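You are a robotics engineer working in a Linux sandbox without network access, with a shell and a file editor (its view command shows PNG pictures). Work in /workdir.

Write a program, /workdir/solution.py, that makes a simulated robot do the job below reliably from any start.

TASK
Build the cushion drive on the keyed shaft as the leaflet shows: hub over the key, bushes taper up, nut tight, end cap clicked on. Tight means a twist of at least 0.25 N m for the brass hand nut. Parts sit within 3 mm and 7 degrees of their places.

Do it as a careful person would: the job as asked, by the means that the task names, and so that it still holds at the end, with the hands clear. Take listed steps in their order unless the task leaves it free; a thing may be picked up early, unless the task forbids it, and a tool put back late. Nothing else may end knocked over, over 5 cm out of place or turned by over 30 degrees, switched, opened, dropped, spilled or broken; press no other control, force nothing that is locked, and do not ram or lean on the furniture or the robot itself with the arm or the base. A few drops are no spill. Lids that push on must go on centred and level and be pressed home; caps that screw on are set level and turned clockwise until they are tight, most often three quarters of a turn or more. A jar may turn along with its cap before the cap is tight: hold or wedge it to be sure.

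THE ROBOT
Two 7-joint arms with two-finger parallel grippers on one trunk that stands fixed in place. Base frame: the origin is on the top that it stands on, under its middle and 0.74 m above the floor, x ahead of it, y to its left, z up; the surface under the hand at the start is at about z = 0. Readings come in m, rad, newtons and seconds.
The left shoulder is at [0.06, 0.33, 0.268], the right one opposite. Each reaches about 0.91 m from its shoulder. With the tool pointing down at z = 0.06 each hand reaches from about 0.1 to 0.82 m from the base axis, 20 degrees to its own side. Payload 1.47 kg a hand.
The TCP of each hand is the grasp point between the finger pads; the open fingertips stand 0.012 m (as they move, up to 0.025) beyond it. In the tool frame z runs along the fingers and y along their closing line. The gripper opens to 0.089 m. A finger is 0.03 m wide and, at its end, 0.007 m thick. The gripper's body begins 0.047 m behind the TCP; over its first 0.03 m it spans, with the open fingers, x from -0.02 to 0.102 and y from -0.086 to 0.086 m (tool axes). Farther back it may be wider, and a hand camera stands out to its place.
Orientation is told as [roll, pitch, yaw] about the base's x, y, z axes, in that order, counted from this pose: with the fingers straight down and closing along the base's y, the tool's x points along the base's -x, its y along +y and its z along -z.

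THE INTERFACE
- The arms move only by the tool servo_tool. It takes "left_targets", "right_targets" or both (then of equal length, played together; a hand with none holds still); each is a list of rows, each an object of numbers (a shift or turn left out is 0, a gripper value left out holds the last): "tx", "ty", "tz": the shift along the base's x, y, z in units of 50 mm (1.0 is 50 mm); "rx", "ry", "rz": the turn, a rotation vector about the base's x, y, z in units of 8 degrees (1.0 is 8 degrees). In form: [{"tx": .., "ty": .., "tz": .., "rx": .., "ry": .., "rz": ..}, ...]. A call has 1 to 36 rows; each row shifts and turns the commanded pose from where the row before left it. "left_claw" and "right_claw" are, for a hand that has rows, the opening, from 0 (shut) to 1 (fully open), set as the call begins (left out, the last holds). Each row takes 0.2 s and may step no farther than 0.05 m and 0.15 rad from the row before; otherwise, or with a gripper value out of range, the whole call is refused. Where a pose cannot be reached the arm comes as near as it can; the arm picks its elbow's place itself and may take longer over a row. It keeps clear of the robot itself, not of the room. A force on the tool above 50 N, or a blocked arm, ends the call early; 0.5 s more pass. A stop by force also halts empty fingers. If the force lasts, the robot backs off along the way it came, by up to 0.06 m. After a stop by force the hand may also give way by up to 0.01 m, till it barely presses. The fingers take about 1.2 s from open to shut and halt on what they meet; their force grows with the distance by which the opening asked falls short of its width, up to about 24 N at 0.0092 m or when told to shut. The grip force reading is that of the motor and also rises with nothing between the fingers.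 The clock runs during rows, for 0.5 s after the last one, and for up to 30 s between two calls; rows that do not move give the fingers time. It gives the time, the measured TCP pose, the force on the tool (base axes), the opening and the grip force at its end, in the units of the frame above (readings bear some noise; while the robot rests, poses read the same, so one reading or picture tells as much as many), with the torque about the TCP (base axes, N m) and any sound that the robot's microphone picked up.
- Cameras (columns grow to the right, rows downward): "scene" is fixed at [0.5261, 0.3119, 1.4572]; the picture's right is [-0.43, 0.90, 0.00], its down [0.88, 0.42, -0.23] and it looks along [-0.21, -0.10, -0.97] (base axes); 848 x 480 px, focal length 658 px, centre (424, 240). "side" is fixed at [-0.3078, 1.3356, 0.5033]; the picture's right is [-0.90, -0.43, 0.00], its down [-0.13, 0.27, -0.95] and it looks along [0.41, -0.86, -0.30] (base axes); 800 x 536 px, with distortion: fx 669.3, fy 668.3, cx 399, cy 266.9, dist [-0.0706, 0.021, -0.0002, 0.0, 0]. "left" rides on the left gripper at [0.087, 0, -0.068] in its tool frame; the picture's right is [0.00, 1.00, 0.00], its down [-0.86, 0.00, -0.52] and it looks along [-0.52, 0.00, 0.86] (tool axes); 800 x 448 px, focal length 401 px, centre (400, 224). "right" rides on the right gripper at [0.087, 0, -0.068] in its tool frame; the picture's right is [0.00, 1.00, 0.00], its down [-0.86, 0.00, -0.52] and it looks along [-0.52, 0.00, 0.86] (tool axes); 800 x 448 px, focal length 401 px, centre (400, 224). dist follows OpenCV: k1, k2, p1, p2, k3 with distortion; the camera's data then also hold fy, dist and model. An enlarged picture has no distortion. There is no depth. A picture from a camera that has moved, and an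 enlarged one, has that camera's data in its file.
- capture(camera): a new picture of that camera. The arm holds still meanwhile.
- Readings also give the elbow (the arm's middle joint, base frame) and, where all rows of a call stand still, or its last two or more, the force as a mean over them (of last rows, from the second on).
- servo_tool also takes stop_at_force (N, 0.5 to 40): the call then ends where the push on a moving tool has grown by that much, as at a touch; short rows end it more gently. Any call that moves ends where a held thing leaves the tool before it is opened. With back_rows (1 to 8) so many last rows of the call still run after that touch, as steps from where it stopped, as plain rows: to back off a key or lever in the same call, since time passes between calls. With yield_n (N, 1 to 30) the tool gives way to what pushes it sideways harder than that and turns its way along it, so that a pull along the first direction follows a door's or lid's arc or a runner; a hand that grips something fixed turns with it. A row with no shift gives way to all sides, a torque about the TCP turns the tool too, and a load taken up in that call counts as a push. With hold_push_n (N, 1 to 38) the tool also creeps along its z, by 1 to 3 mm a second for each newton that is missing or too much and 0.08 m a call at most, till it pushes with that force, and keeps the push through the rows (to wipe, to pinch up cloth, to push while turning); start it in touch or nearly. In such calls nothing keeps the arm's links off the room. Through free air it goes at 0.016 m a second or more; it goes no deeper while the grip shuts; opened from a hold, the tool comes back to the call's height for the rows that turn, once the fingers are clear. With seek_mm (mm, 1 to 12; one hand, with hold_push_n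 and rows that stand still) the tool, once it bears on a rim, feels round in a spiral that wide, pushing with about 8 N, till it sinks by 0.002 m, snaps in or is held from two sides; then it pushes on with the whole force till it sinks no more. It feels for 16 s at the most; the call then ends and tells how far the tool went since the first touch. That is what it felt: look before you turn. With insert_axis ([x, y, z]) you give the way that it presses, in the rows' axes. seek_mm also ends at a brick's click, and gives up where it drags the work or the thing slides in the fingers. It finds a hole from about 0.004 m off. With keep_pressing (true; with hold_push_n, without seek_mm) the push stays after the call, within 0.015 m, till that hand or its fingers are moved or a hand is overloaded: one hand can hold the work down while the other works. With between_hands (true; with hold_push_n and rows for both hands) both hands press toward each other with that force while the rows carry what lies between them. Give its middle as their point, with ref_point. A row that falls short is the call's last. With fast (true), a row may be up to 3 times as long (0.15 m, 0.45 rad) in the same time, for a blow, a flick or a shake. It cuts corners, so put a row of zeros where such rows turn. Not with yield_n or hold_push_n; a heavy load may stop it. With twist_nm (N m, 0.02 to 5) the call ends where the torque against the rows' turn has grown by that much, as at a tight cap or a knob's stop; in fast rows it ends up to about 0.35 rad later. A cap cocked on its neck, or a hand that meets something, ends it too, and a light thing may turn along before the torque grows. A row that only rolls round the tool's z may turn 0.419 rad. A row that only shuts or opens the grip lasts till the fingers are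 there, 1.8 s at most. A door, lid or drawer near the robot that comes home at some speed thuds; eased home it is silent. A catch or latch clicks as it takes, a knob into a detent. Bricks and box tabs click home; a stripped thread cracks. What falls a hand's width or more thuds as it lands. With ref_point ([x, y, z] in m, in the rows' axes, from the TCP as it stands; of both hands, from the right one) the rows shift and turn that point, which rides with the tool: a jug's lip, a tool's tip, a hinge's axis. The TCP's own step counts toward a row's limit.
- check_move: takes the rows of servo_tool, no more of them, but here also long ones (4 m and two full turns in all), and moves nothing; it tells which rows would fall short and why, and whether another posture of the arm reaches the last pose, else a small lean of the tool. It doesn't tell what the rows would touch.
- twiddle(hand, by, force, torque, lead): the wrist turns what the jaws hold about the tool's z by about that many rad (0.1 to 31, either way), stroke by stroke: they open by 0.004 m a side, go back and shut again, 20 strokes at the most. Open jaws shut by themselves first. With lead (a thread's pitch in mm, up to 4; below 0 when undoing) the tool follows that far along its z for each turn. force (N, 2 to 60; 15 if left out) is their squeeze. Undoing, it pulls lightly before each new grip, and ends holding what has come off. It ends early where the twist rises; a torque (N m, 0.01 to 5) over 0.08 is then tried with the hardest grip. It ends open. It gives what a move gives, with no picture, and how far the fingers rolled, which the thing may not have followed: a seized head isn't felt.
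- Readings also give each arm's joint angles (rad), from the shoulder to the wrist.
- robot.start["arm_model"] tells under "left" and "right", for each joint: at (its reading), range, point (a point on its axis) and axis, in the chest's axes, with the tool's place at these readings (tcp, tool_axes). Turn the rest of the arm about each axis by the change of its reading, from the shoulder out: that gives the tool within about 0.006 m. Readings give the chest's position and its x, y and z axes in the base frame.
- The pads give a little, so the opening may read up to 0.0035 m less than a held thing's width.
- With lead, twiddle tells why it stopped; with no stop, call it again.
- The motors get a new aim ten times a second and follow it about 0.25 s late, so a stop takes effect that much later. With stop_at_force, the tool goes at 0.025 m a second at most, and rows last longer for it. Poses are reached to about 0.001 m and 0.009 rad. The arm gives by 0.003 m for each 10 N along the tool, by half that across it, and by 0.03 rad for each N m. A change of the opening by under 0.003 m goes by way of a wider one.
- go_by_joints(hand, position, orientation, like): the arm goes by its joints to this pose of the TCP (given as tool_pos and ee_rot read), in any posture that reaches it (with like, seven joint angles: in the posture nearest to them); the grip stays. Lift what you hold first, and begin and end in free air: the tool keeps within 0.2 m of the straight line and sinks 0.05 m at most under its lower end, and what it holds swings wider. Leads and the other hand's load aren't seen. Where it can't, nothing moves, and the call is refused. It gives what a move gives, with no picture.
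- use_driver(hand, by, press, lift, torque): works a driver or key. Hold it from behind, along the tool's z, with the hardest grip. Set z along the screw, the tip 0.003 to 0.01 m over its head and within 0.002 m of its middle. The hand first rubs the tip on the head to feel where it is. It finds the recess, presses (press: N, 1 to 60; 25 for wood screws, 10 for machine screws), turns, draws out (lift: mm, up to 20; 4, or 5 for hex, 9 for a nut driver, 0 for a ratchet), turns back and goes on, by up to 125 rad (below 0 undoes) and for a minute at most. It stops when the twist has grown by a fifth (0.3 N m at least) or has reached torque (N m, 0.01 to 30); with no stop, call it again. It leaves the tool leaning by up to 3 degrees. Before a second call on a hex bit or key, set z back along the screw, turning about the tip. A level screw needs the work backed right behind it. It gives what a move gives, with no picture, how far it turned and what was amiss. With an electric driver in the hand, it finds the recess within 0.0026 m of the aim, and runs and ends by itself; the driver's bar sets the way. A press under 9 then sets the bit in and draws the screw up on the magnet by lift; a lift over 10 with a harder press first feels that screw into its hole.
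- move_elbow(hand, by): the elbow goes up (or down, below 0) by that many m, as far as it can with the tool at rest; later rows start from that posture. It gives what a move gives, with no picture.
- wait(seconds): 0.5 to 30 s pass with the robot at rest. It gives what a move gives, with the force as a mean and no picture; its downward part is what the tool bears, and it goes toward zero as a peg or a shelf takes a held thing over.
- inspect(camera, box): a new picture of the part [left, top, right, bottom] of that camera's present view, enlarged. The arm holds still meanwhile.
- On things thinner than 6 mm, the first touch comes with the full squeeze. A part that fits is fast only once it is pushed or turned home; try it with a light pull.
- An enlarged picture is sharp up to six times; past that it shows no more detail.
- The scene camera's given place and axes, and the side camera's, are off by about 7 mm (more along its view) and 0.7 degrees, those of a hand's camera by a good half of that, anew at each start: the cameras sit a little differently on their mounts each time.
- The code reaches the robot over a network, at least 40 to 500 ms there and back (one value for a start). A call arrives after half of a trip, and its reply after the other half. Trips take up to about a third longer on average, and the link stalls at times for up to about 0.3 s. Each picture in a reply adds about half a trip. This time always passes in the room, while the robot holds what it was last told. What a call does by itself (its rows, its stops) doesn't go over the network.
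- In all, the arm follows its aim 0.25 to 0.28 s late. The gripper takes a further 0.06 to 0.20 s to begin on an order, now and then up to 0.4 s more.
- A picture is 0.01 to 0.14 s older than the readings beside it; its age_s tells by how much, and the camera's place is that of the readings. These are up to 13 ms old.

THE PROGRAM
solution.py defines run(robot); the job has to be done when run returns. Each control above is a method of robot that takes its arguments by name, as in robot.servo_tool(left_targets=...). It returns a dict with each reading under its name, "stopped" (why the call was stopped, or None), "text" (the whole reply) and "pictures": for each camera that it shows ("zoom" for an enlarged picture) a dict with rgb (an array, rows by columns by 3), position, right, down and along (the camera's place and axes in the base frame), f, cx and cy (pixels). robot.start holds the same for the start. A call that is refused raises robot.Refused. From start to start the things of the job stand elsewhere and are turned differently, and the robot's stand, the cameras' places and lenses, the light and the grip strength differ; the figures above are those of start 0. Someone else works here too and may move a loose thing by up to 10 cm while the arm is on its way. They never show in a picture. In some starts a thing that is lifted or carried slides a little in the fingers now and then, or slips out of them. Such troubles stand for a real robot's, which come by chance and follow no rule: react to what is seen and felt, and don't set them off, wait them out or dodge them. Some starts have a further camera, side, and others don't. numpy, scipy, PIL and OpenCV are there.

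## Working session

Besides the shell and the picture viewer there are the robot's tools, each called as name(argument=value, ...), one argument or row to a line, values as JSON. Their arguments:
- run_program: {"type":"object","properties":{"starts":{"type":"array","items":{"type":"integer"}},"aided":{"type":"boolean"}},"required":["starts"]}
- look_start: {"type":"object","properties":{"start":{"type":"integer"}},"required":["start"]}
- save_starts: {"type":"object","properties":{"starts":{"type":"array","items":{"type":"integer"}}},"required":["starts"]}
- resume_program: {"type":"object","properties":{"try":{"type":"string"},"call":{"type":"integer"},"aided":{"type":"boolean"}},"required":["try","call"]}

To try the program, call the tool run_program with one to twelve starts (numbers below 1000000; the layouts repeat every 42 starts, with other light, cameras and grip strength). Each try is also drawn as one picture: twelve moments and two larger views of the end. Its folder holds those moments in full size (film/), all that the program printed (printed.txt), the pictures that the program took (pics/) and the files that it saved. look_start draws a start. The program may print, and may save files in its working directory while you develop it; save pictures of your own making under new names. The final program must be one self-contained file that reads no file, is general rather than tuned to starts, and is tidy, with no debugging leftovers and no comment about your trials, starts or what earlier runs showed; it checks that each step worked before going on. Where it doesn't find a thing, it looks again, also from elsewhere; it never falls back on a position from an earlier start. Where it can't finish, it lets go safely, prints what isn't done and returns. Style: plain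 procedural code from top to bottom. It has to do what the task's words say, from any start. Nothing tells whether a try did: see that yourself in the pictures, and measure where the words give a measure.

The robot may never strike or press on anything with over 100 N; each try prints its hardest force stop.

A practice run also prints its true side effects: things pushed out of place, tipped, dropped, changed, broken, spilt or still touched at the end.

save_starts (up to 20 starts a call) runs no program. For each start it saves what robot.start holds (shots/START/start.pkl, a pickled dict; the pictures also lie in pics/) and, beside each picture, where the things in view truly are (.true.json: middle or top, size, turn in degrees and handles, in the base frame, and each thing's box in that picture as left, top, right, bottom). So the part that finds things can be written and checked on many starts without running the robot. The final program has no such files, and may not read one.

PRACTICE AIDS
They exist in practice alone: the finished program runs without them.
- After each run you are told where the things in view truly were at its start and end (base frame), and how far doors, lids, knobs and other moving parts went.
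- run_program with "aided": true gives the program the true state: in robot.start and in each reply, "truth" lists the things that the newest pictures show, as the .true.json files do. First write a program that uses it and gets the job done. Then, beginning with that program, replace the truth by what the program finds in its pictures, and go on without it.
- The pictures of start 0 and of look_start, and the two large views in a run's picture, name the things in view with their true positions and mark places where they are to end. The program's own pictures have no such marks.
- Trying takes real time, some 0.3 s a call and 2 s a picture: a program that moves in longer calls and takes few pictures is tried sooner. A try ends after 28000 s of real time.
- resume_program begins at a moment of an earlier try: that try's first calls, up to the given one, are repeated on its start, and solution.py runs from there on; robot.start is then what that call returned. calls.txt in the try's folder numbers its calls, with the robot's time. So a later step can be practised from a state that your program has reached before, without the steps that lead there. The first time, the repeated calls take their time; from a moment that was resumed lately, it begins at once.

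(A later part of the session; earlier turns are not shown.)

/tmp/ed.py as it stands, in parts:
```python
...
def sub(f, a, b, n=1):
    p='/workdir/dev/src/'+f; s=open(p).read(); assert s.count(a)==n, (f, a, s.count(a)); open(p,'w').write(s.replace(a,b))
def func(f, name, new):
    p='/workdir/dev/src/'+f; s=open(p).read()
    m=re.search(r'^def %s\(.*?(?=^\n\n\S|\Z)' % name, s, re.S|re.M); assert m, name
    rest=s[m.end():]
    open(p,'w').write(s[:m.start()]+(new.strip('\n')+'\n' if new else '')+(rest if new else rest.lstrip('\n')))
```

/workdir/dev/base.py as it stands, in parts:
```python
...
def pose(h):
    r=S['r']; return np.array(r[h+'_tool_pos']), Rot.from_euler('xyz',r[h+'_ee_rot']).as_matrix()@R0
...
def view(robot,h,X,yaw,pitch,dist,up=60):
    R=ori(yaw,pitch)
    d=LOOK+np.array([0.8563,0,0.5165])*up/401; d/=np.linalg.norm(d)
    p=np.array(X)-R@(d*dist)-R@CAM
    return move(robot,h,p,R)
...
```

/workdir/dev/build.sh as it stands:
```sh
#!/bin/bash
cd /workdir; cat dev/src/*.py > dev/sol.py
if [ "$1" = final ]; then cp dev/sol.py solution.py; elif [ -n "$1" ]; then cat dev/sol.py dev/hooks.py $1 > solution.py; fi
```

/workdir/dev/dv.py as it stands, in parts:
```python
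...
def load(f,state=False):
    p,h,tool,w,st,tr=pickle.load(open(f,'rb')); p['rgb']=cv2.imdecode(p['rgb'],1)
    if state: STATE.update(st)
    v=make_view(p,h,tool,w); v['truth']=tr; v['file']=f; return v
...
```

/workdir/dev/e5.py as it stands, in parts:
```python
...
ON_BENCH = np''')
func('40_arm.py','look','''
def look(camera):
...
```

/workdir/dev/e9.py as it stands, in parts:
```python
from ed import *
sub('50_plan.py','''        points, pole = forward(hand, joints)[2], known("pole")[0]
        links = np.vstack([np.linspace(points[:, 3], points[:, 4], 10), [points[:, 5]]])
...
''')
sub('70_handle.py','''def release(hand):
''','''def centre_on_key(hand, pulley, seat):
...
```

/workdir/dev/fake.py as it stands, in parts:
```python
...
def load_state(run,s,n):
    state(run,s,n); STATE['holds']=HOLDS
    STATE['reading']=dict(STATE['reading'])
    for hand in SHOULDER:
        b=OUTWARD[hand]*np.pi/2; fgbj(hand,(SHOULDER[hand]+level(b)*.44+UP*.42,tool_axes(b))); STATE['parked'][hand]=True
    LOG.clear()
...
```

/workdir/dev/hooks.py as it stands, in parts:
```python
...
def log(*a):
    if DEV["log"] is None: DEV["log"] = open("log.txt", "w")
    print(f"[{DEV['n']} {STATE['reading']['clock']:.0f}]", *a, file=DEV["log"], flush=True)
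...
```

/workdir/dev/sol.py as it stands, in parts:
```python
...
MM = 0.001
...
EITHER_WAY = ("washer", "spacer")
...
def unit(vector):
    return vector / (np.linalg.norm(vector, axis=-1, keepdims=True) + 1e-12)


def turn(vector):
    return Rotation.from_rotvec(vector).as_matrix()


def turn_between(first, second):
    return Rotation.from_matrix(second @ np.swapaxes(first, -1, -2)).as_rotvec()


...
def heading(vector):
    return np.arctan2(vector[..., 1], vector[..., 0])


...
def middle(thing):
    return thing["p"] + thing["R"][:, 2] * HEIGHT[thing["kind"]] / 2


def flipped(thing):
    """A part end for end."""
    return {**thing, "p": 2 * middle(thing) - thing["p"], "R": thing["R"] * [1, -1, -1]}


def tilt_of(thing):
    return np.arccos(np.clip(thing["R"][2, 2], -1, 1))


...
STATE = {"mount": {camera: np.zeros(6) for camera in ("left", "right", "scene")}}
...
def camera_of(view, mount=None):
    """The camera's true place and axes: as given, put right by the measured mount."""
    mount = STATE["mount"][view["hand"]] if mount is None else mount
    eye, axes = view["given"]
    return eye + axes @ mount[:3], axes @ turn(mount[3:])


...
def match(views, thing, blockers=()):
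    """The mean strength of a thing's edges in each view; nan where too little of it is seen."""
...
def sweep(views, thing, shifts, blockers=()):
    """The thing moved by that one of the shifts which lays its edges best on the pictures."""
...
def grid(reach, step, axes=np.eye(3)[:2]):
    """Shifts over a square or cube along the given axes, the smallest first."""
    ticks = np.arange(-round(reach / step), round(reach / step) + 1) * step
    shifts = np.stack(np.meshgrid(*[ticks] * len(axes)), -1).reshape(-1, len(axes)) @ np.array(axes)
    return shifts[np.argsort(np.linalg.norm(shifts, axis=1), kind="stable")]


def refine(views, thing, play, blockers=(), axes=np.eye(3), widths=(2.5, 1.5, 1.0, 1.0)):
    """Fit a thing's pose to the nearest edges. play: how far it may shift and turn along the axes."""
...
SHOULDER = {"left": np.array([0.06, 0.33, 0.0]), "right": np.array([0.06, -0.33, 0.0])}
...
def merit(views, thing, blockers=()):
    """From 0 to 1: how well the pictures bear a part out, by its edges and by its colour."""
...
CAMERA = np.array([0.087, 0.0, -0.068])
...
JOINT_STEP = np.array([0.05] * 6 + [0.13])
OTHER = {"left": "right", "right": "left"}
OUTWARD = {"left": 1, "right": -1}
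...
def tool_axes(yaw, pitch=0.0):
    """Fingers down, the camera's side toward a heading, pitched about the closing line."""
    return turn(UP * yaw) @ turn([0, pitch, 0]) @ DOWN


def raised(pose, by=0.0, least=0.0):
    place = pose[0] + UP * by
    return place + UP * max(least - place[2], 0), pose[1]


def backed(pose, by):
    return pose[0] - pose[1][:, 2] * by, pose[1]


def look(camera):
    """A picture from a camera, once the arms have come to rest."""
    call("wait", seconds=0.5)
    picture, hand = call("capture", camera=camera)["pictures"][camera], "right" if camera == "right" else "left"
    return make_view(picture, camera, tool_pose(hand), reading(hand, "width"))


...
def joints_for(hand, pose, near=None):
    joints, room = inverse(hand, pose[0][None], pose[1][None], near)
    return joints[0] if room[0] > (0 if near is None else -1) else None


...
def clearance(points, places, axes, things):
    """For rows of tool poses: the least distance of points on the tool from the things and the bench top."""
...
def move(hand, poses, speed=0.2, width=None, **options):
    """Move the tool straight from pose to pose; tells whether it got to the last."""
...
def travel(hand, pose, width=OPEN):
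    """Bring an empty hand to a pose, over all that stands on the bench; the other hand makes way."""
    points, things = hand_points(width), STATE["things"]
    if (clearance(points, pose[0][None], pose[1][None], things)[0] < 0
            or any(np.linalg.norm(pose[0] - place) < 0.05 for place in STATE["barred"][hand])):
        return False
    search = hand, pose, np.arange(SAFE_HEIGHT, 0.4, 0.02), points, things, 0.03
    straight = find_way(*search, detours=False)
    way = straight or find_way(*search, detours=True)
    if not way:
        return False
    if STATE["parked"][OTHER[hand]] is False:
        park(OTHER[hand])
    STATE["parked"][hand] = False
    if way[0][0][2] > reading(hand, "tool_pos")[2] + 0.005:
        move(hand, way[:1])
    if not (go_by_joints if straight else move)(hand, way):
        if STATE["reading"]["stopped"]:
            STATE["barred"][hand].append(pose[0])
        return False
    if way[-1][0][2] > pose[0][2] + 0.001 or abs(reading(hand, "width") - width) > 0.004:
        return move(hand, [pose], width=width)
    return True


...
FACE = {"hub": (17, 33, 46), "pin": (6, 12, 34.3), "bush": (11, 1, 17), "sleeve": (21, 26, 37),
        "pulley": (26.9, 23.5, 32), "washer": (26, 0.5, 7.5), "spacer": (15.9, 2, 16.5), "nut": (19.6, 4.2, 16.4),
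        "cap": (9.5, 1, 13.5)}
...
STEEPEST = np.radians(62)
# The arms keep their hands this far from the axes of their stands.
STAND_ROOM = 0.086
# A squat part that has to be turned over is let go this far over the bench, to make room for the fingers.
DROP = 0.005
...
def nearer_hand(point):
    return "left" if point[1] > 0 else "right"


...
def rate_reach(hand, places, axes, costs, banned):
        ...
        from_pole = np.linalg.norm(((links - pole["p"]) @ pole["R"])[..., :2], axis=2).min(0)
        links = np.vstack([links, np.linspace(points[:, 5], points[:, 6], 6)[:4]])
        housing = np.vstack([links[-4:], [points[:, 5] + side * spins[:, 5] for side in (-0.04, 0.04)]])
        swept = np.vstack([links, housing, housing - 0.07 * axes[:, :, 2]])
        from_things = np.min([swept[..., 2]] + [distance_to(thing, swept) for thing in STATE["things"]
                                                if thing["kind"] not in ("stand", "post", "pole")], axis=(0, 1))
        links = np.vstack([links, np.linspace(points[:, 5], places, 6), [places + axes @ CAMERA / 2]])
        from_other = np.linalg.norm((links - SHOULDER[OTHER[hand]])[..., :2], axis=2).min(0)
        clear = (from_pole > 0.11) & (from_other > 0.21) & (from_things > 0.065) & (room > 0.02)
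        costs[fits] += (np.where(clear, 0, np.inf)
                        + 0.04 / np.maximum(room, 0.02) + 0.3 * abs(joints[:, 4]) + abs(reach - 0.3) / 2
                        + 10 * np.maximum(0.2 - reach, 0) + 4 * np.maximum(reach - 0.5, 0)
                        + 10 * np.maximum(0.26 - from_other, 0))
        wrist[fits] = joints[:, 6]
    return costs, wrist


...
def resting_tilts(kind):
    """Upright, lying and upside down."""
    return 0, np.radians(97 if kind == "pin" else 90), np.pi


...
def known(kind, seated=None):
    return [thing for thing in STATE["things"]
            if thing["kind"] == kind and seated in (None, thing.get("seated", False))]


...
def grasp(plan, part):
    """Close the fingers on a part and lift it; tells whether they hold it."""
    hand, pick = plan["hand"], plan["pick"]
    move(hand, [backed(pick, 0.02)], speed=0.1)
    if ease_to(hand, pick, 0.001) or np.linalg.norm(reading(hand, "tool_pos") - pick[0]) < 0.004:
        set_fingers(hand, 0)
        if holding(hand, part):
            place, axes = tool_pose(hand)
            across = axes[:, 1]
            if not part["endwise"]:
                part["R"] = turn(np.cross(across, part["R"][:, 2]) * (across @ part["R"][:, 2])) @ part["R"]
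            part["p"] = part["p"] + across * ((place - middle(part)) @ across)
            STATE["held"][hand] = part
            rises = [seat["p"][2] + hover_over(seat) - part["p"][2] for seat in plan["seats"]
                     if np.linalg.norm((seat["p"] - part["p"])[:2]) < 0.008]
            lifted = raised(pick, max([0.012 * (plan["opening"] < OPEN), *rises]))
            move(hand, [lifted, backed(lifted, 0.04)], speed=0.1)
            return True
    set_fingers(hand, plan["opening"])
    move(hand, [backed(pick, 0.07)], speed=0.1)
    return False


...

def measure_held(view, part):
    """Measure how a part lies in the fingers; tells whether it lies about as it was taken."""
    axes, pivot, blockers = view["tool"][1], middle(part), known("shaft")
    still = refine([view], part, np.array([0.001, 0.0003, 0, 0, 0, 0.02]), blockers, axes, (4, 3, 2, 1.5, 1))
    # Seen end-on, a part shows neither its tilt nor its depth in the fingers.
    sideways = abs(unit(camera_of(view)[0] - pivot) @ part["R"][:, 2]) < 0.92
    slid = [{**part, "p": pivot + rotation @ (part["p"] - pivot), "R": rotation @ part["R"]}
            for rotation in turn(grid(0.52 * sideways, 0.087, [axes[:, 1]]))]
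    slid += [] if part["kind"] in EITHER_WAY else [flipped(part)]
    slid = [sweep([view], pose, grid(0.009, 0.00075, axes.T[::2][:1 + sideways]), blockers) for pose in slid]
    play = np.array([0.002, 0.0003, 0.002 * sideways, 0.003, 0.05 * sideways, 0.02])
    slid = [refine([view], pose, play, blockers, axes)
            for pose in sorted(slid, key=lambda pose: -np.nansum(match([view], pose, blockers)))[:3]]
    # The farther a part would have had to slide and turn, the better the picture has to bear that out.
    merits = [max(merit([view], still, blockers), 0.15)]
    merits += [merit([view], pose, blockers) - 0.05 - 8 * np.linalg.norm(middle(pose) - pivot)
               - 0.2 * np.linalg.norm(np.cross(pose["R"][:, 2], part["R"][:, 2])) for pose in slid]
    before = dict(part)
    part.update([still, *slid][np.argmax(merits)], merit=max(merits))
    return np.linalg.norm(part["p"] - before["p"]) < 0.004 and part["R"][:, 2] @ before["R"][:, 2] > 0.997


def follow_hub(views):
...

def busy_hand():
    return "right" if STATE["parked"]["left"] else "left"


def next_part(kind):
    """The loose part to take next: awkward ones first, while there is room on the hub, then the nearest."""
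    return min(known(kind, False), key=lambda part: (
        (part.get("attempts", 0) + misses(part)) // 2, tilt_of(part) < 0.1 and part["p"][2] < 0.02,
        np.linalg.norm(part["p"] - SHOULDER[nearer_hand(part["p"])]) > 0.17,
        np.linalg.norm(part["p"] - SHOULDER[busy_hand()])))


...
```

View /workdir/dev/t.png

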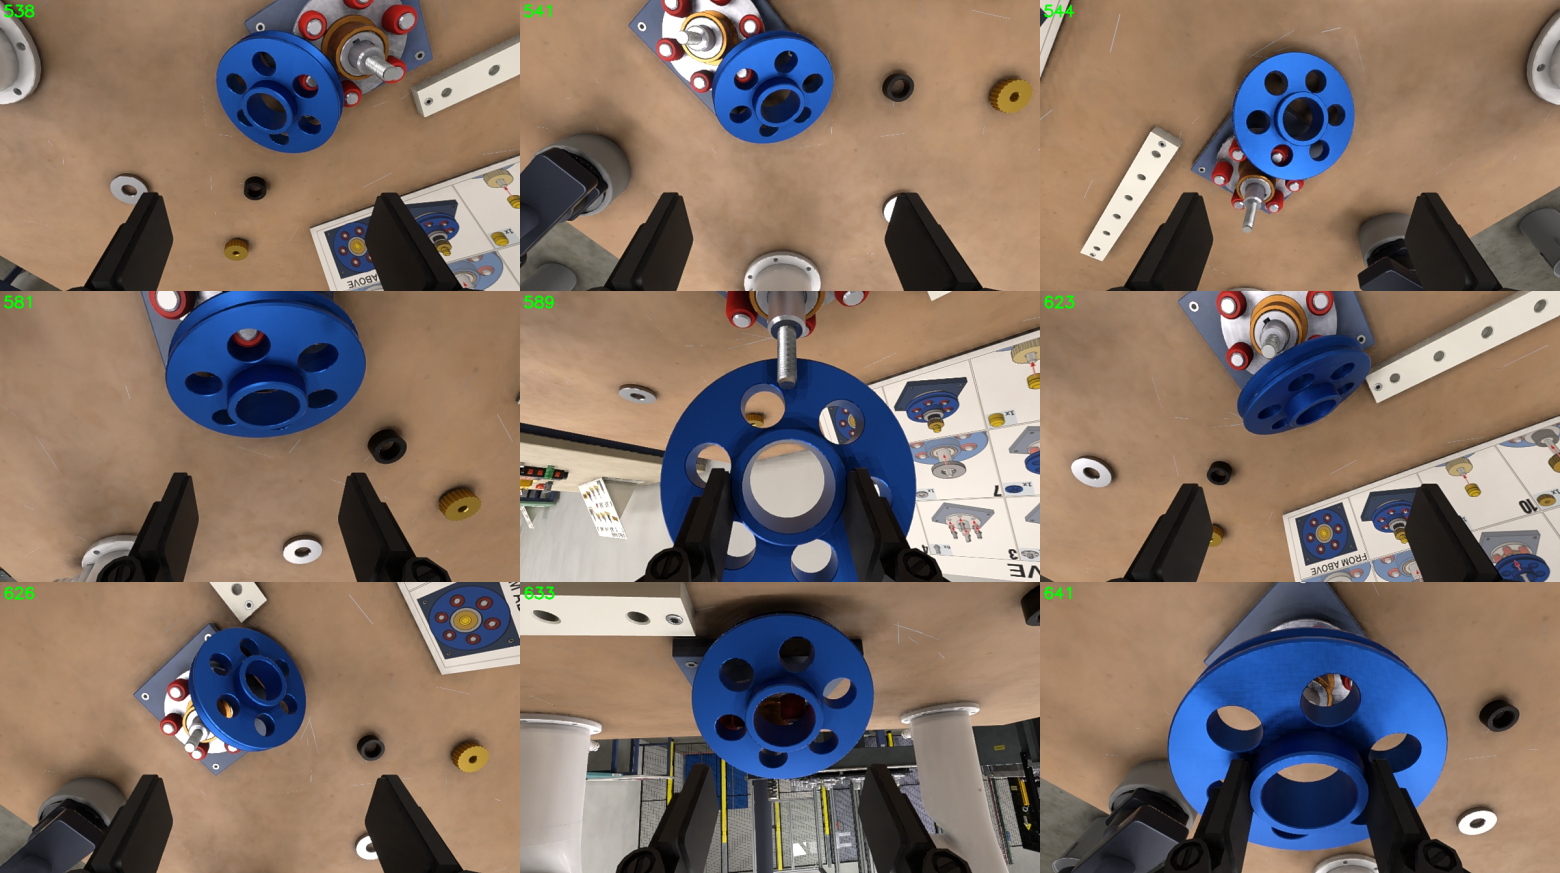

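```bash
cd /workdir/dev; grep -B2 -A3 "near the other arm" ../runs/027_start88/log.txt | cut -c1-330; grep -h "would meet the other arm" -A1 ../runs/0[23]*/log.txt | grep "move \|gbj " | cut -c1-120 | head; cat > e10.py <<'E'
from ed import *
sub('40_arm.py','''    if (clearance(points, pose[0][None], pose[1][None], things)[0] < 0
''','''    if (clearance(points, pose[0][None], pose[1][None], things)[0] < 0
            or np.linalg.norm((pose[0] + pose[1] @ CAMERA / 2 - SHOULDER[OTHER[hand]])[:2]) < OTHER_ROOM
''')
sub('40_arm.py','''        if STATE["reading"]["stopped"]:
            STATE["barred"]''','''        if "other arm" not in (STATE["reading"]["stopped"] or "other arm"):
            STATE["barred"]''')
E
cat > tfar.py <<'E'
from fake import *
import sol
def stations(hand,point,st):
    out=[]
    for side,pitch,distance in st:
        axes = tool_axes(heading(point - SHOULDER[hand]) + np.radians(side), np.radians(pitch))
        p=point - axes @ (CAMERA + distance * unit(np.array([-0.37, 0, 0.93])))
        j=joints_for(hand,raised((p,axes),least=.21))
        out.append(f"{side},{pitch}: d {np.linalg.norm((p+axes@CAMERA/2-SHOULDER[OTHER[hand]])[:2]):.3f} {'ik' if j is not None else '--'}")
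    return out
load_state('032','171',[int(l[1:].split()[0]) for l in open('/workdir/runs/032_start171/log.txt') if 'CHECKPOINT' in l][0])
for pt in ((.3,-.25),(.25,-.25),(.3,-.35),(.4,-.3)):
    print(pt)
    for side in (100,60,140): print('  ',stations('left',np.r_[pt,.017],[(-side, 0, 0.28), (100 - side, -20, 0.29), (side, 0, 0.28)]))
    print('  ',stations('left',np.r_[pt,.017],[(-130, 20, 0.3), (0, -35, 0.3), (130, 20, 0.3)]))
E
python3 tfar.py
```

```text
[44 58] REFUSED go_by_joints it found no way there; nothing moved
[44 58] gbj left [ 0.289 -0.257  0.21 ] SHORT err [-205.9  335.2  102.2] [   1.    2. 1434.] F [ 0.5 -0.5  0.3] w 0.0887  
[45 69]     servo_tool stopped: stopped in row 21 (left hand): the arm was blocked (arm near the other arm) [('left hand out of reach, approached as far as the arm can', 'row 21 (row 21: the arm would meet the other arm; short by 0.017 m and 0.052 rad)'), ('stops so far', 1)]
[45 69] move left [ 0.289 -0.257  0.21 ] SHORT err [-89.2  94.6  94.4] [  7.   8. 487.] F [ 0.4  0.3 -0.9] w 0.0887  
[46 71]     go_by_joints stopped:  [('stops so far', 1)]
[46 71] gbj left [ 0.286 -0.208  0.213] ok err [ 0.3  0.1 -0. ] [3. 3. 4.] F [ 0.5 -0.6 -1. ] w 0.0887  
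[45 69] move left [ 0.289 -0.257  0.21 ] SHORT err [-89.2  94.6  94.4] [  7.   8. 487.] F [ 0.4  0.3 -0.9] w 0.0887  
[61 105] move right [0.285 0.258 0.21 ] SHORT err [ 3.6 -8.6  1.9] [ 113.   -8. -539.] F [ 0.4 -0.9 -1.2] w 0.0886  
[67 101] move right [0.282 0.257 0.21 ] SHORT err [ 4.2 -8.8  1.3] [ 115.   -6. -578.] F [-0.3 -0.6  0.7] w 0.0888  
[787 1462] move right [0.308 0.312 0.21 ] SHORT err [ 6.5 -7.2  2.7] [-25.  -0. -13.] F [0.  0.  0.2] w 0.0536  
[788 1464] move right [0.315 0.305 0.29 ] SHORT err [ -0.1  -0.6 -74. ] [-1. -1. -1.] F [-0.4 -0.7  0.4] w 0.0536  
[1045 2017] move left [ 0.159 -0.04   0.084] SHORT err [  0.5  -0.1 113.5] [ 2. -2. -2.] F [-0.3  0.5  0.8] w 0.0331 {'w
[595 1450] move right [-0.157  0.014  0.23 ] SHORT err [368.2 128.   18.7] [-462.  480.  -84.] F [0.8 0.1 0.8] w 0.0887 
[67 116] move right [0.287 0.253 0.21 ] SHORT err [ 2.3 -4.7  0. ] [  53.   -7. -241.] F [-0.6 -1.1  0. ] w 0.0888  
[553 1153] move right [0.265 0.273 0.113] SHORT err [-65.8 -29.  -21.4] [ -3.  11. -74.] F [-1.   1.2 -0.1] w 0.0212 {'s
[671 1422] move right [0.265 0.273 0.113] SHORT err [-67.4 -27.8 -21.4] [  2.  11. -82.] F [-0.1  0.2 -0.1] w 0.0212 {'s
(0.3, -0.25)
   ['-100,0: d 0.193 ik', '0,-20: d 0.252 ik', '100,0: d 0.312 ik']
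   ['-60,0: d 0.206 ik', '40,-20: d 0.239 ik', '60,0: d 0.308 ik']
   ['-140,0: d 0.216 ik', '-40,-20: d 0.266 ik', '140,0: d 0.292 ik']
   ['-130,20: d 0.159 ik', '0,-35: d 0.261 ik', '130,20: d 0.373 ik']
(0.25, -0.25)
   ['-100,0: d 0.149 ik', '0,-20: d 0.209 ik', '100,0: d 0.266 ik']
   ['-60,0: d 0.154 ik', '40,-20: d 0.195 ik', '60,0: d 0.258 ik']
   ['-140,0: d 0.178 ik', '-40,-20: d 0.221 ik', '140,0: d 0.252 ik']
   ['-130,20: d 0.145 ik', '0,-35: d 0.229 ik', '130,20: d 0.337 ik']
(0.3, -0.35)
   ['-100,0: d 0.183 --', '0,-20: d 0.233 ik', '100,0: d 0.292 --']
   ['-60,0: d 0.211 --', '40,-20: d 0.222 ik', '60,0: d 0.301 --']
   ['-140,0: d 0.189 --', '-40,-20: d 0.247 ik', '140,0: d 0.264 --']
   ['-130,20: d 0.107 ik', '0,-35: d 0.220 ik', '130,20: d 0.332 ik']
(0.4, -0.3)
   ['-100,0: d 0.283 --', '0,-20: d 0.334 ik', '100,0: d 0.393 --']
   ['-60,0: d 0.309 --', '40,-20: d 0.323 ik', '60,0: d 0.401 --']
   ['-140,0: d 0.289 --', '-40,-20: d 0.348 ik', '140,0: d 0.363 --']
   ['-130,20: d 0.205 ik', '0,-35: d 0.317 ik', '130,20: d 0.428 ik']
```

```bash
cd /workdir/dev; cat > e10.py <<'E'
from ed import *
sub('40_arm.py','''    if (clearance(points, pose[0][None], pose[1][None], things)[0] < 0
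''','''    if (clearance(points, pose[0][None], pose[1][None], things)[0] < 0
            or np.linalg.norm((pose[0] + pose[1] @ CAMERA / 2 - SHOULDER[OTHER[hand]])[:2]) < OTHER_ROOM
''')
sub('40_arm.py','''        if STATE["reading"]["stopped"]:
            STATE["barred"]''','''        stopped = STATE["reading"]["stopped"]
        if stopped and "other arm" not in stopped:
            STATE["barred"]''')
sub('40_arm.py','''OTHER = {"left"''','''# The arms keep their hands this far from the axis of their own stand and of the other one.
STAND_ROOM, OTHER_ROOM = 0.086, 0.21
OTHER = {"left"''')
sub('50_plan.py','''# The arms keep their hands this far from the axes of their stands.
STAND_ROOM = 0.086
''','')
sub('50_plan.py','(from_other > 0.21)','(from_other > OTHER_ROOM)')
sub('70_handle.py','''def busy_hand():
    return "right" if STATE["parked"]["left"] else "left"
''','''def drive_hand():
    return nearer_hand(known("shaft")[0]["p"])
''')
sub('70_handle.py','''    return min(known(kind, False), key=lambda part: (
''','''    busy = "right" if STATE["parked"]["left"] else "left"
    return min(known(kind, False), key=lambda part: (
''')
sub('70_handle.py','SHOULDER[busy_hand()]','SHOULDER[busy]')
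sub('70_handle.py','busy_hand()','drive_hand()',3)
sub('70_handle.py','''            move(hand, [lifted, backed(lifted, 0.04)], speed=0.1)
''','''            move(hand, [lifted, backed(lifted, 0.04)], speed=0.1)
            # A part that leant on something may swing in the fingers as it comes free.
            if min(abs(tilt_of(part) - tilt) for tilt in resting_tilts(part["kind"])) > 0.2:
                measure_held(look(hand), part)
''')
func('70_handle.py','measure_held','''
def measure_held(view, part):
    """Measure how a part lies in the fingers; tells whether it lies about as it was taken."""
    axes, before, blockers = view["tool"][1], dict(part), known("shaft")
    still = refine([view], part, np.array([0.001, 0.0003, 0, 0, 0, 0.02]), blockers, axes, (4, 3, 2, 1.5, 1))
    merits = [max(merit([view], still, blockers), 0.15)]
    # Seen end-on, a part shows neither its tilt nor its depth in the fingers.
    sideways = abs(unit(camera_of(view)[0] - middle(part)) @ part["R"][:, 2]) < 0.92
    pivot = part["p"] + part["R"][:, 2] * np.mean(FACE[part["kind"]][1:]) * MM
    slid = [{**part, "p": pivot + rotation @ (part["p"] - pivot), "R": rotation @ part["R"]}
            for rotation in turn(grid(0.52 * sideways if merits[0] > 0.18 else 1.5, 0.087, [axes[:, 1]]))]
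    slid += [] if part["kind"] in EITHER_WAY else [flipped(part)]
    slid = [sweep([view], pose, grid(0.009, 0.00075, axes.T[::2][:1 + sideways]), blockers) for pose in slid]
    play = np.array([0.002, 0.0003, 0.002 * sideways, 0.003, 0.05 * sideways, 0.02])
    slid = [refine([view], pose, play, blockers, axes)
            for pose in sorted(slid, key=lambda pose: -np.nansum(match([view], pose, blockers)))[:3]]
    # The farther a part would have had to slide and turn, the better the picture has to bear that out.
    merits += [merit([view], pose, blockers) - 0.05 - 8 * np.linalg.norm(middle(pose) - middle(part))
               - 0.2 * np.linalg.norm(np.cross(pose["R"][:, 2], part["R"][:, 2])) for pose in slid]
    part.update([still, *slid][np.argmax(merits)], merit=max(merits))
    return np.linalg.norm(part["p"] - before["p"]) < 0.004 and part["R"][:, 2] @ before["R"][:, 2] > 0.997
''')
E
python3 e10.py && ./build.sh && python3 lint.py sol.py x; cat > theld7.py <<'E'
from dv import *
import re as _re
# replay every measure_held of some runs with the present code and compare with the log
bad=n=0
for d in sorted(sum([glob.glob(f'/workdir/runs/{a}') for a in sys.argv[1:]],[])):
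    for l in open(d+'/log.txt'):
        if '<measure_held' not in l: continue
        k=int(l[1:].split()[0]); m=float(_re.search(r' m (-?[\d.]+)',l).group(1)); ok='> True' in l
        if ok and m>0.33 and k%5: continue
        v=load(f'{d}/v{k:04d}.pkl',True); part=list(STATE['held'].values())[0]; pre=dict(part); t=time.process_time()
        r=measure_held(v,part); n+=1; R=v['tool'][1]
        tr=np.degrees(turn_between(pre['R'],part['R'])@R).round(1)
        old=float(_re.search(r'turn \[\s*\S+\s+(\S+)',l).group(1))
        if r!=ok or abs(tr[1]-old)>3 or abs(part['merit']-m)>.06:
            bad+=1; print(d[-12:],k,part['kind'],'was',ok,old,m,'now',r,tr,((middle(part)-middle(pre))@R*1000).round(1),round(part['merit'],2),f'{time.process_time()-t:.1f}s',flush=True)
print(bad,'of',n)
E
(python3 theld7.py '032_start*' '029_start*' > th_a.txt & python3 theld7.py '031_start*' '030_start*' > th_b.txt; wait); cat th_a.txt th_b.txt
```

```text
unused ['distance_table', 'fixed_edges', 'run']
long [] 1909 lines
029_start120 473 spacer was False 28.6 0.46 now True [ 0.  0. -0.] [ 0.5 -0.3  0. ] 0.43 0.3s
029_start120 476 spacer was False -28.7 0.43 now False [  0.6 -28.7   2.6] [-0.1 -0.1 -5.4] 0.31 0.2s
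029_start120 559 cap was False 8.8 0.44 now True [ 0.  0. -0.] [ 0.1 -0.5  0. ] 0.36 0.2s
032_start173 589 pulley was True -0.0 0.15 now False [ -1.7 -75.6  -3.1] [-24.2   0.4   3.2] 0.23 1.2s
032_start173 601 pulley was True -0.0 0.15 now False [ -2.1 -78.5  -2.9] [-24.6   1.    3.1] 0.18 1.2s
032_start173 607 pulley was True 0.0 0.15 now False [ -2.  -78.1  -2.9] [-24.8   1.3   3.3] 0.22 1.2s
6 of 68
031_start196 562 cap was False -19.6 0.42 now False [ -0.  -24.7  -0. ] [-0.8  0.2  1.7] 0.43 0.2s
1 of 100
```

```bash
cd /workdir/dev; ./build.sh /workdir/dev/p_none.py; cp -r src src_033
```

```text
(no output)
```

run_program(
  starts=[236,172,174,176,181,184,192],
)

```text
start 236: the program ran to its end; ended at 1008 s after 550 calls; force stops 0; side effects: none; picture: runs/033_start236/film.png
truly, at the start (base frame, m): small steel hub middle [0.137, -0.083, 0.023], turned 153.0 degrees; drive pin middle [0.341, 0.102, 0.018], turned -150.0 degrees; red rubber bush middle [0.103, -0.451, 0.011], turned -130.0 degrees; drive pin middle [0.307, -0.12, 0.018], turned 107.0 degrees; red rubber bush middle [0.429, -0.339, 0.011], turned 119.0 degrees; drive pin middle [0.427, 0.14, 0.018], turned -81.0 degrees; red rubber bush middle [0.182, -0.529, 0.011], turned 115.0 degrees; drive pin middle [0.533, -0.076, 0.018], turned -131.0 degrees; red rubber bush middle [0.367, -0.476, 0.011], turned 111.0 degrees; drive pin middle [0.166, -0.194, 0.018], turned 166.0 degrees; red rubber bush middle [0.383, -0.368, 0.011], turned -142.0 degrees; drive pin middle [0.348, -0.044, 0.018], turned -123.0 degrees; red rubber bush middle [0.265, -0.589, 0.011], turned -119.0 degrees; bronze bearing sleeve middle [0.276, 0.117, 0.019], turned -115.0 degrees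; blue pulley middle [0.245, -0.416, 0.016], turned -7.0 degrees; thick steel washer middle [0.442, -0.63, 0.004], turned 37.0 degrees
truly, at the end (base frame, m): small steel hub middle [0.3, -0.25, 0.051], turned -91.0 degrees; drive pin middle [0.299, -0.292, 0.046], turned 158.0 degrees; red rubber bush middle [0.336, -0.229, 0.051], turned -44.0 degrees; drive pin middle [0.336, -0.271, 0.046], turned 80.0 degrees; red rubber bush middle [0.263, -0.271, 0.051], turned 148.0 degrees; drive pin middle [0.263, -0.27, 0.046], turned -113.0 degrees; red rubber bush middle [0.336, -0.271, 0.051], turned -172.0 degrees; drive pin middle [0.264, -0.228, 0.046], turned -130.0 degrees; red rubber bush middle [0.264, -0.229, 0.051], turned 166.0 degrees; drive pin middle [0.336, -0.229, 0.046], turned 129.0 degrees; red rubber bush middle [0.3, -0.208, 0.051], turned -121.0 degrees; drive pin middle [0.3, -0.208, 0.046], turned -138.0 degrees; red rubber bush middle [0.299, -0.292, 0.051], turned -52.0 degrees; bronze bearing sleeve middle [0.3, -0.25, 0.055], turned -160.0 degrees; blue pulley middle [0.3, -0.251, 0.057], turned 30.0 degrees; thick steel washer middle [0.3, -0.25, 0.078], turned 90.0 degrees
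The nut is tight: 0.40 N m.
The drive is built.
snapped True 1008 s, real 1234

start 172: the program ran to its end; ended at 1268 s after 602 calls; force stops 0; side effects: none; picture: runs/033_start172/film.png
truly, at the start (base frame, m): small steel hub middle [0.158, -0.046, 0.023], turned -141.0 degrees; drive pin middle [0.363, 0.047, 0.018], turned 83.0 degrees; red rubber bush middle [0.401, -0.372, 0.011], turned 155.0 degrees; drive pin middle [0.219, -0.257, 0.018], turned 26.0 degrees; red rubber bush middle [0.344, -0.103, 0.011], turned 6.0 degrees; drive pin middle [0.169, 0.119, 0.018], turned 83.0 degrees; red rubber bush middle [0.462, -0.539, 0.011], turned -153.0 degrees; drive pin middle [0.284, 0.123, 0.018], turned 175.0 degrees; red rubber bush middle [0.478, -0.418, 0.011], turned -40.0 degrees; drive pin middle [0.347, 0.0, 0.018], turned -54.0 degrees; red rubber bush middle [0.468, -0.207, 0.011], turned 36.0 degrees; drive pin middle [0.372, -0.483, 0.018], turned 71.0 degrees; red rubber bush middle [0.466, -0.33, 0.011], turned 77.0 degrees; bronze bearing sleeve middle [0.472, -0.037, 0.019], turned -158.0 degrees; blue pulley middle [0.268, -0.393, 0.016], turned 2.0 degrees; thick steel washer middle [0.054, -0.491, 0.004], turned -44.0 degrees
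truly, at the end (base frame, m): small steel hub middle [0.3, -0.25, 0.051], turned -88.0 degrees; drive pin middle [0.263, -0.23, 0.046], turned 58.0 degrees; red rubber bush middle [0.336, -0.229, 0.051], turned 178.0 degrees; drive pin middle [0.336, -0.228, 0.046], turned 13.0 degrees; red rubber bush middle [0.337, -0.271, 0.051], turned -16.0 degrees; drive pin middle [0.301, -0.292, 0.046], turned 17.0 degrees; red rubber bush middle [0.264, -0.272, 0.051], turned -110.0 degrees; drive pin middle [0.264, -0.272, 0.046], turned -142.0 degrees; red rubber bush middle [0.263, -0.23, 0.051], turned 0.0 degrees; drive pin middle [0.299, -0.208, 0.046], turned -75.0 degrees; red rubber bush middle [0.301, -0.292, 0.051], turned 32.0 degrees; drive pin middle [0.337, -0.27, 0.046], turned 110.0 degrees; red rubber bush middle [0.299, -0.208, 0.051], turned 106.0 degrees; bronze bearing sleeve middle [0.3, -0.25, 0.055], turned 180.0 degrees; blue pulley middle [0.3, -0.251, 0.057], turned 30.0 degrees; thick steel washer middle [0.3, -0.25, 0.078], turned 78.0 degrees
The nut is tight: 0.32 N m.
The drive is built.
snapped True 1267 s, real 1440

start 174: the program ran to its end; ended at 1170 s after 620 calls; force stops 0; side effects: none; picture: runs/033_start174/film.png
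truly, at the start (base frame, m): small steel hub middle [0.331, 0.182, 0.023], turned 45.0 degrees; drive pin middle [0.463, 0.233, 0.018], turned -41.0 degrees; red rubber bush middle [0.407, -0.25, 0.011], turned 179.0 degrees; drive pin middle [0.503, 0.152, 0.018], turned 93.0 degrees; red rubber bush middle [0.229, -0.33, 0.011], turned 1.0 degrees; drive pin middle [0.486, 0.075, 0.018], turned -162.0 degrees; red rubber bush middle [0.177, 0.022, 0.011], turned -143.0 degrees; drive pin middle [0.161, 0.244, 0.018], turned -158.0 degrees; red rubber bush middle [0.107, 0.015, 0.011], turned 167.0 degrees; drive pin middle [0.217, 0.323, 0.018], turned -3.0 degrees; red rubber bush middle [0.558, -0.186, 0.011], turned -19.0 degrees; drive pin middle [0.22, 0.067, 0.018], turned -39.0 degrees; red rubber bush middle [0.438, 0.039, 0.011], turned 160.0 degrees; bronze bearing sleeve middle [0.522, 0.354, 0.019], turned -44.0 degrees; blue pulley middle [0.182, -0.228, 0.016], turned 0.0 degrees; thick steel washer middle [0.34, -0.277, 0.004], turned 1.0 degrees
truly, at the end (base frame, m): small steel hub middle [0.3, 0.0, 0.051], turned -92.0 degrees; drive pin middle [0.265, 0.022, 0.046], turned -80.0 degrees; red rubber bush middle [0.264, 0.022, 0.051], turned -134.0 degrees; drive pin middle [0.302, 0.042, 0.046], turned 67.0 degrees; red rubber bush middle [0.301, 0.042, 0.051], turned 85.0 degrees; drive pin middle [0.299, -0.042, 0.046], turned 167.0 degrees; red rubber bush middle [0.3, -0.042, 0.051], turned -164.0 degrees; drive pin middle [0.336, -0.022, 0.046], turned -10.0 degrees; red rubber bush middle [0.337, 0.02, 0.051], turned 140.0 degrees; drive pin middle [0.337, 0.02, 0.046], turned -14.0 degrees; red rubber bush middle [0.336, -0.022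, 0.051], turned 9.0 degrees; drive pin middle [0.263, -0.02, 0.046], turned -35.0 degrees; red rubber bush middle [0.264, -0.02, 0.051], turned -146.0 degrees; bronze bearing sleeve middle [0.301, 0.0, 0.055], turned -92.0 degrees; blue pulley middle [0.301, 0.0, 0.057], turned 30.0 degrees; thick steel washer middle [0.3, 0.0, 0.078], turned 50.0 degrees
The nut is tight: 0.48 N m.
The drive is built.
snapped True 1170 s, real 1497

start 176: the program ran to its end; ended at 1231 s after 585 calls; force stops 0; side effects: none; picture: runs/033_start176/film.png
truly, at the start (base frame, m): small steel hub middle [0.131, 0.483, 0.023], turned 127.0 degrees; drive pin middle [0.295, 0.629, 0.018], turned -51.0 degrees; red rubber bush middle [0.48, 0.15, 0.011], turned -87.0 degrees; drive pin middle [0.399, 0.723, 0.018], turned 70.0 degrees; red rubber bush middle [0.467, 0.275, 0.011], turned -34.0 degrees; drive pin middle [0.447, 0.495, 0.018], turned -52.0 degrees; red rubber bush middle [0.373, 0.386, 0.011], turned 113.0 degrees; drive pin middle [0.476, 0.558, 0.018], turned 107.0 degrees; red rubber bush middle [0.49, 0.21, 0.011], turned 168.0 degrees; drive pin middle [0.495, 0.415, 0.018], turned -164.0 degrees; red rubber bush middle [0.276, 0.398, 0.011], turned 116.0 degrees; drive pin middle [0.209, 0.341, 0.018], turned -173.0 degrees; red rubber bush middle [0.42, 0.117, 0.011], turned -79.0 degrees; bronze bearing sleeve middle [0.361, 0.629, 0.019], turned 126.0 degrees; blue pulley middle [0.281, 0.077, 0.016], turned -19.0 degrees; thick steel washer middle [0.545, -0.083, 0.004], turned 157.0 degrees
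truly, at the end (base frame, m): small steel hub middle [0.3, 0.25, 0.051], turned -90.0 degrees; drive pin middle [0.336, 0.271, 0.046], turned -116.0 degrees; red rubber bush middle [0.263, 0.271, 0.051], turned -95.0 degrees; drive pin middle [0.263, 0.271, 0.046], turned 10.0 degrees; red rubber bush middle [0.3, 0.208, 0.051], turned -55.0 degrees; drive pin middle [0.3, 0.208, 0.046], turned -101.0 degrees; red rubber bush middle [0.336, 0.271, 0.051], turned 166.0 degrees; drive pin middle [0.264, 0.229, 0.046], turned 58.0 degrees; red rubber bush middle [0.264, 0.229, 0.051], turned 154.0 degrees; drive pin middle [0.3, 0.292, 0.046], turned 173.0 degrees; red rubber bush middle [0.336, 0.229, 0.051], turned 68.0 degrees; drive pin middle [0.336, 0.229, 0.046], turned 170.0 degrees; red rubber bush middle [0.3, 0.292, 0.051], turned -61.0 degrees; bronze bearing sleeve middle [0.3, 0.25, 0.055], turned 65.0 degrees; blue pulley middle [0.299, 0.249, 0.057], turned 30.0 degrees; thick steel washer middle [0.3, 0.25, 0.078], turned 174.0 degrees
The nut is tight: 0.60 N m.
The drive is built.
snapped True 1231 s, real 1448

start 181: the program ran to its end; ended at 1173 s after 617 calls; force stops 0; side effects: none; picture: runs/033_start181/film.png
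truly, at the start (base frame, m): small steel hub middle [0.048, 0.169, 0.023], turned -35.0 degrees; drive pin middle [0.42, 0.403, 0.018], turned 39.0 degrees; red rubber bush middle [0.393, -0.073, 0.011], turned 14.0 degrees; drive pin middle [0.227, 0.326, 0.018], turned -93.0 degrees; red rubber bush middle [0.383, 0.042, 0.011], turned -9.0 degrees; drive pin middle [0.094, 0.489, 0.018], turned 59.0 degrees; red rubber bush middle [0.5, -0.194, 0.011], turned -160.0 degrees; drive pin middle [0.174, 0.21, 0.018], turned -23.0 degrees; red rubber bush middle [0.314, 0.219, 0.011], turned 92.0 degrees; drive pin middle [0.369, 0.101, 0.018], turned -74.0 degrees; red rubber bush middle [0.451, 0.079, 0.011], turned 5.0 degrees; drive pin middle [0.436, -0.126, 0.018], turned 130.0 degrees; red rubber bush middle [0.432, -0.201, 0.011], turned 93.0 degrees; bronze bearing sleeve middle [0.301, 0.411, 0.019], turned 54.0 degrees; blue pulley middle [0.262, -0.108, 0.016], turned 80.0 degrees; thick steel washer middle [0.119, -0.223, 0.004], turned 136.0 degrees
truly, at the end (base frame, m): small steel hub middle [0.25, 0.1, 0.051], turned -92.0 degrees; drive pin middle [0.249, 0.058, 0.046], turned -31.0 degrees; red rubber bush middle [0.213, 0.08, 0.051], turned 52.0 degrees; drive pin middle [0.286, 0.078, 0.046], turned -121.0 degrees; red rubber bush middle [0.249, 0.058, 0.051], turned 4.0 degrees; drive pin middle [0.213, 0.08, 0.046], turned -95.0 degrees; red rubber bush middle [0.287, 0.12, 0.051], turned -116.0 degrees; drive pin middle [0.287, 0.12, 0.046], turned -3.0 degrees; red rubber bush middle [0.214, 0.122, 0.051], turned 85.0 degrees; drive pin middle [0.251, 0.142, 0.046], turned -80.0 degrees; red rubber bush middle [0.251, 0.142, 0.051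], turned -5.0 degrees; drive pin middle [0.214, 0.122, 0.046], turned -177.0 degrees; red rubber bush middle [0.286, 0.078, 0.051], turned 136.0 degrees; bronze bearing sleeve middle [0.25, 0.1, 0.055], turned -9.0 degrees; blue pulley middle [0.25, 0.1, 0.057], turned 90.0 degrees; thick steel washer middle [0.25, 0.1, 0.079], turned 61.0 degrees
The nut is tight: 0.31 N m.
The drive is built.
snapped True 1173 s, real 1459

start 184: the program ran to its end; ended at 1073 s after 560 calls; force stops 0; side effects: none; picture: runs/033_start184/film.png
truly, at the start (base frame, m): small steel hub middle [0.233, 0.44, 0.023], turned 108.0 degrees; drive pin middle [0.116, 0.492, 0.018], turned -52.0 degrees; red rubber bush middle [0.184, 0.325, 0.011], turned -81.0 degrees; drive pin middle [0.353, 0.717, 0.018], turned 140.0 degrees; red rubber bush middle [0.418, 0.191, 0.011], turned -33.0 degrees; drive pin middle [0.161, 0.227, 0.018], turned -153.0 degrees; red rubber bush middle [0.557, 0.026, 0.011], turned 171.0 degrees; drive pin middle [0.207, 0.543, 0.018], turned -126.0 degrees; red rubber bush middle [0.465, 0.44, 0.011], turned -104.0 degrees; drive pin middle [0.454, 0.388, 0.018], turned -75.0 degrees; red rubber bush middle [0.152, -0.022, 0.011], turned -52.0 degrees; drive pin middle [0.469, 0.508, 0.018], turned -58.0 degrees; red rubber bush middle [0.436, 0.115, 0.011], turned -4.0 degrees; bronze bearing sleeve middle [0.295, 0.566, 0.019], turned 70.0 degrees; blue pulley middle [0.225, 0.097, 0.016], turned 166.0 degrees; thick steel washer middle [0.404, -0.179, 0.004], turned -146.0 degrees
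truly, at the end (base frame, m): small steel hub middle [0.3, 0.25, 0.051], turned -89.0 degrees; drive pin middle [0.299, 0.292, 0.046], turned -105.0 degrees; red rubber bush middle [0.337, 0.229, 0.051], turned -91.0 degrees; drive pin middle [0.263, 0.27, 0.046], turned 120.0 degrees; red rubber bush middle [0.3, 0.208, 0.051], turned -41.0 degrees; drive pin middle [0.336, 0.272, 0.046], turned -122.0 degrees; red rubber bush middle [0.263, 0.271, 0.051], turned -175.0 degrees; drive pin middle [0.336, 0.23, 0.046], turned 167.0 degrees; red rubber bush middle [0.3, 0.292, 0.051], turned -133.0 degrees; drive pin middle [0.3, 0.208, 0.046], turned -112.0 degrees; red rubber bush middle [0.336, 0.271, 0.051], turned 14.0 degrees; drive pin middle [0.264, 0.229, 0.046], turned -107.0 degrees; red rubber bush middle [0.264, 0.229, 0.051], turned -4.0 degrees; bronze bearing sleeve middle [0.3, 0.25, 0.055], turned 10.0 degrees; blue pulley middle [0.3, 0.25, 0.057], turned -150.0 degrees; thick steel washer middle [0.3, 0.25, 0.079], turned -110.0 degrees
The nut is tight: 0.42 N m.
The drive is built.
snapped True 1073 s, real 1280

start 192: the program ran to its end; ended at 1166 s after 586 calls; force stops 0; side effects: none; picture: runs/033_start192/film.png
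truly, at the start (base frame, m): small steel hub middle [0.183, 0.364, 0.023], turned 95.0 degrees; drive pin middle [0.352, 0.542, 0.018], turned -17.0 degrees; red rubber bush middle [0.321, 0.441, 0.011], turned 113.0 degrees; drive pin middle [0.494, 0.396, 0.018], turned 65.0 degrees; red rubber bush middle [0.445, 0.371, 0.011], turned -176.0 degrees; drive pin middle [0.318, 0.503, 0.018], turned 32.0 degrees; red rubber bush middle [0.499, 0.332, 0.011], turned -53.0 degrees; drive pin middle [0.378, 0.645, 0.018], turned 14.0 degrees; red rubber bush middle [0.445, 0.441, 0.011], turned -102.0 degrees; drive pin middle [0.413, 0.69, 0.018], turned -82.0 degrees; red rubber bush middle [0.481, 0.103, 0.011], turned -69.0 degrees; drive pin middle [0.524, 0.461, 0.018], turned -12.0 degrees; red rubber bush middle [0.363, -0.18, 0.011], turned 131.0 degrees; bronze bearing sleeve middle [0.115, 0.506, 0.019], turned 32.0 degrees; blue pulley middle [0.374, 0.046, 0.016], turned 1.0 degrees; thick steel washer middle [0.221, -0.007, 0.004], turned -130.0 degrees
truly, at the end (base frame, m): small steel hub middle [0.3, 0.25, 0.051], turned -90.0 degrees; drive pin middle [0.336, 0.271, 0.046], turned -54.0 degrees; red rubber bush middle [0.336, 0.229, 0.051], turned 79.0 degrees; drive pin middle [0.3, 0.208, 0.046], turned 34.0 degrees; red rubber bush middle [0.336, 0.271, 0.051], turned 44.0 degrees; drive pin middle [0.336, 0.229, 0.046], turned -3.0 degrees; red rubber bush middle [0.3, 0.292, 0.051], turned -66.0 degrees; drive pin middle [0.3, 0.292, 0.046], turned -42.0 degrees; red rubber bush middle [0.3, 0.208, 0.051], turned -177.0 degrees; drive pin middle [0.263, 0.271, 0.046], turned -137.0 degrees; red rubber bush middle [0.263, 0.228, 0.051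], turned -69.0 degrees; drive pin middle [0.264, 0.229, 0.046], turned -56.0 degrees; red rubber bush middle [0.263, 0.27, 0.051], turned 147.0 degrees; bronze bearing sleeve middle [0.3, 0.25, 0.055], turned -41.0 degrees; blue pulley middle [0.299, 0.25, 0.057], turned 30.0 degrees; thick steel washer middle [0.3, 0.25, 0.078], turned 138.0 degrees
The nut is tight: 0.52 N m.
The drive is built.
snapped True 1166 s, real 1449
```

```bash
cd /workdir/dev; grep -l "leant\|blocked\|passed its limit" ../runs/033_start*/log.txt; python3 odd.py 033 | cut -c1-170 | head -60
```

```text
== 172 seeks {'hub': 1, 'pin': 2, 'bush': 3, 'sleeve': 1}
   pin [238 468] <find_again> ['pin [323.4 98.5 10.3] t 97.0 hd -31 yaw 148.8 m 0.51']
   pin [238 468] <choose_plan> pin right cost 4.47 open 0.026 lean 37 pick [0.3511 0.0817 0.0306] to pin [320. 120. 0.] t 0.0 hd 0 yaw 0.0 m 0.00
== 174 seeks {'bush': 6, 'spacer': 1}
   pin [112 184] <sightings_on_things> ['pin [290.5 60.8 47.6] t 107.3 hd -83 yaw 92.4 m 0.25None']
   pin [112 184] <find_again> ['pin [219.9 67.5 0.] t 0.0 hd -42 yaw -0.0 m 0.67', 'pin [463.3 233.9 -0.] t 0.0 hd -25 yaw -0.0 m 0.50', 'pin [217.2 323.8 0.] t 0.0 hd 89
   pin [112 184] <choose_plan> pin left cost 3.24 open 0.089 lean 30 pick [0.1002 0.2315 0.0294] to pin [142.4 -80. 10.3] t 97.0 hd 0 yaw 180.0 m 0.00
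   pin [128 226] <choose_plan> pin left cost 0.61 open 0.026 lean 3 pick [0.1959 -0.04 0.0301] to pin [142.4 -80. 10.3] t 97.0 hd 0 yaw 180.0 m 0.00
   pin [256 426] <choose_plan> pin left cost 6.26 open 0.026 lean 47 pick [0.1827 -0.08 0.0296] to drive
== 176 seeks {'bush': 6, 'pulley': 1, 'cap': 1}
   nut [489 930] <choose_plan> nut left cost 2.58 open 0.053 lean 10 pick [0.404 0.2855 0.0294] to nut [440. 220. 0.] t 0.0 hd 0 yaw 0.0 m 0.00
== 181 seeks {'hub': 3, 'bush': 6}
   hub [97 194] <insert> False off seat [-0.3 -0.3 4.8]
   hub [101 200] <measure_held> False shift(tool) [2.5 -0.27 3.78] turn [0.1 1.1 -0.4] hub [249.2 98.6 136.2] t 0.9 hd 79 yaw -179.5 m 0.22 None
   spacer [481 824] servo_tool stopped: stopped in row 15 (right hand): the held thing left the tool []
   spacer [481 824] move right [0.25 0.1 0.172] SHORT err [-29.3 -58.9 -27.2] [12. 6. -6.] F [1. -0.2 1.3] w 0.0 {'speed': 0.15}
   spacer [494 845] <find_again> ['spacer [205.6 0.6 -0.] t 0.0 hd 115 yaw 0.0 m 0.63']
   nut [516 878] <choose_plan> nut right cost 2.13 open 0.053 lean 20 pick [0.2223 -0.2733 0.0313] to nut [180. -120. 0.] t 0.0 hd 0 yaw 0.0 m 0.00
   cap [600 1148] <measure_held> True shift(tool) [-0.01 -0.24 -0.] turn [0. 0. 0.] cap [248.3 100.2 142.2] t 0.2 hd 131 yaw -100.2 m 0.21 None
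== 184 seeks {'bush': 3}
== 192 seeks {'hub': 1, 'pin': 1, 'bush': 4, 'sleeve': 1, 'washer': 2, 'spacer': 1, 'nut': 1, 'cap': 1}
   washer [468 846] <insert> False off seat [2.9 -0.7 15.7]
   washer [472 853] <measure_held> False shift(tool) [-0.88 0.04 -0.84] turn [-0. -26. -0.3] washer [297.4 251. 142.7] t 26.0 hd 0 yaw 59.5 m 0.43 None
== 236 seeks {'bush': 3}
    [56 78] REFUSED go_by_joints it found no way there; nothing moved
   pin [231 366] <check_seated> True pin [264.7 -271.4 28.3] t 0.0 hd -16 yaw 0.3 m 0.25 None
```

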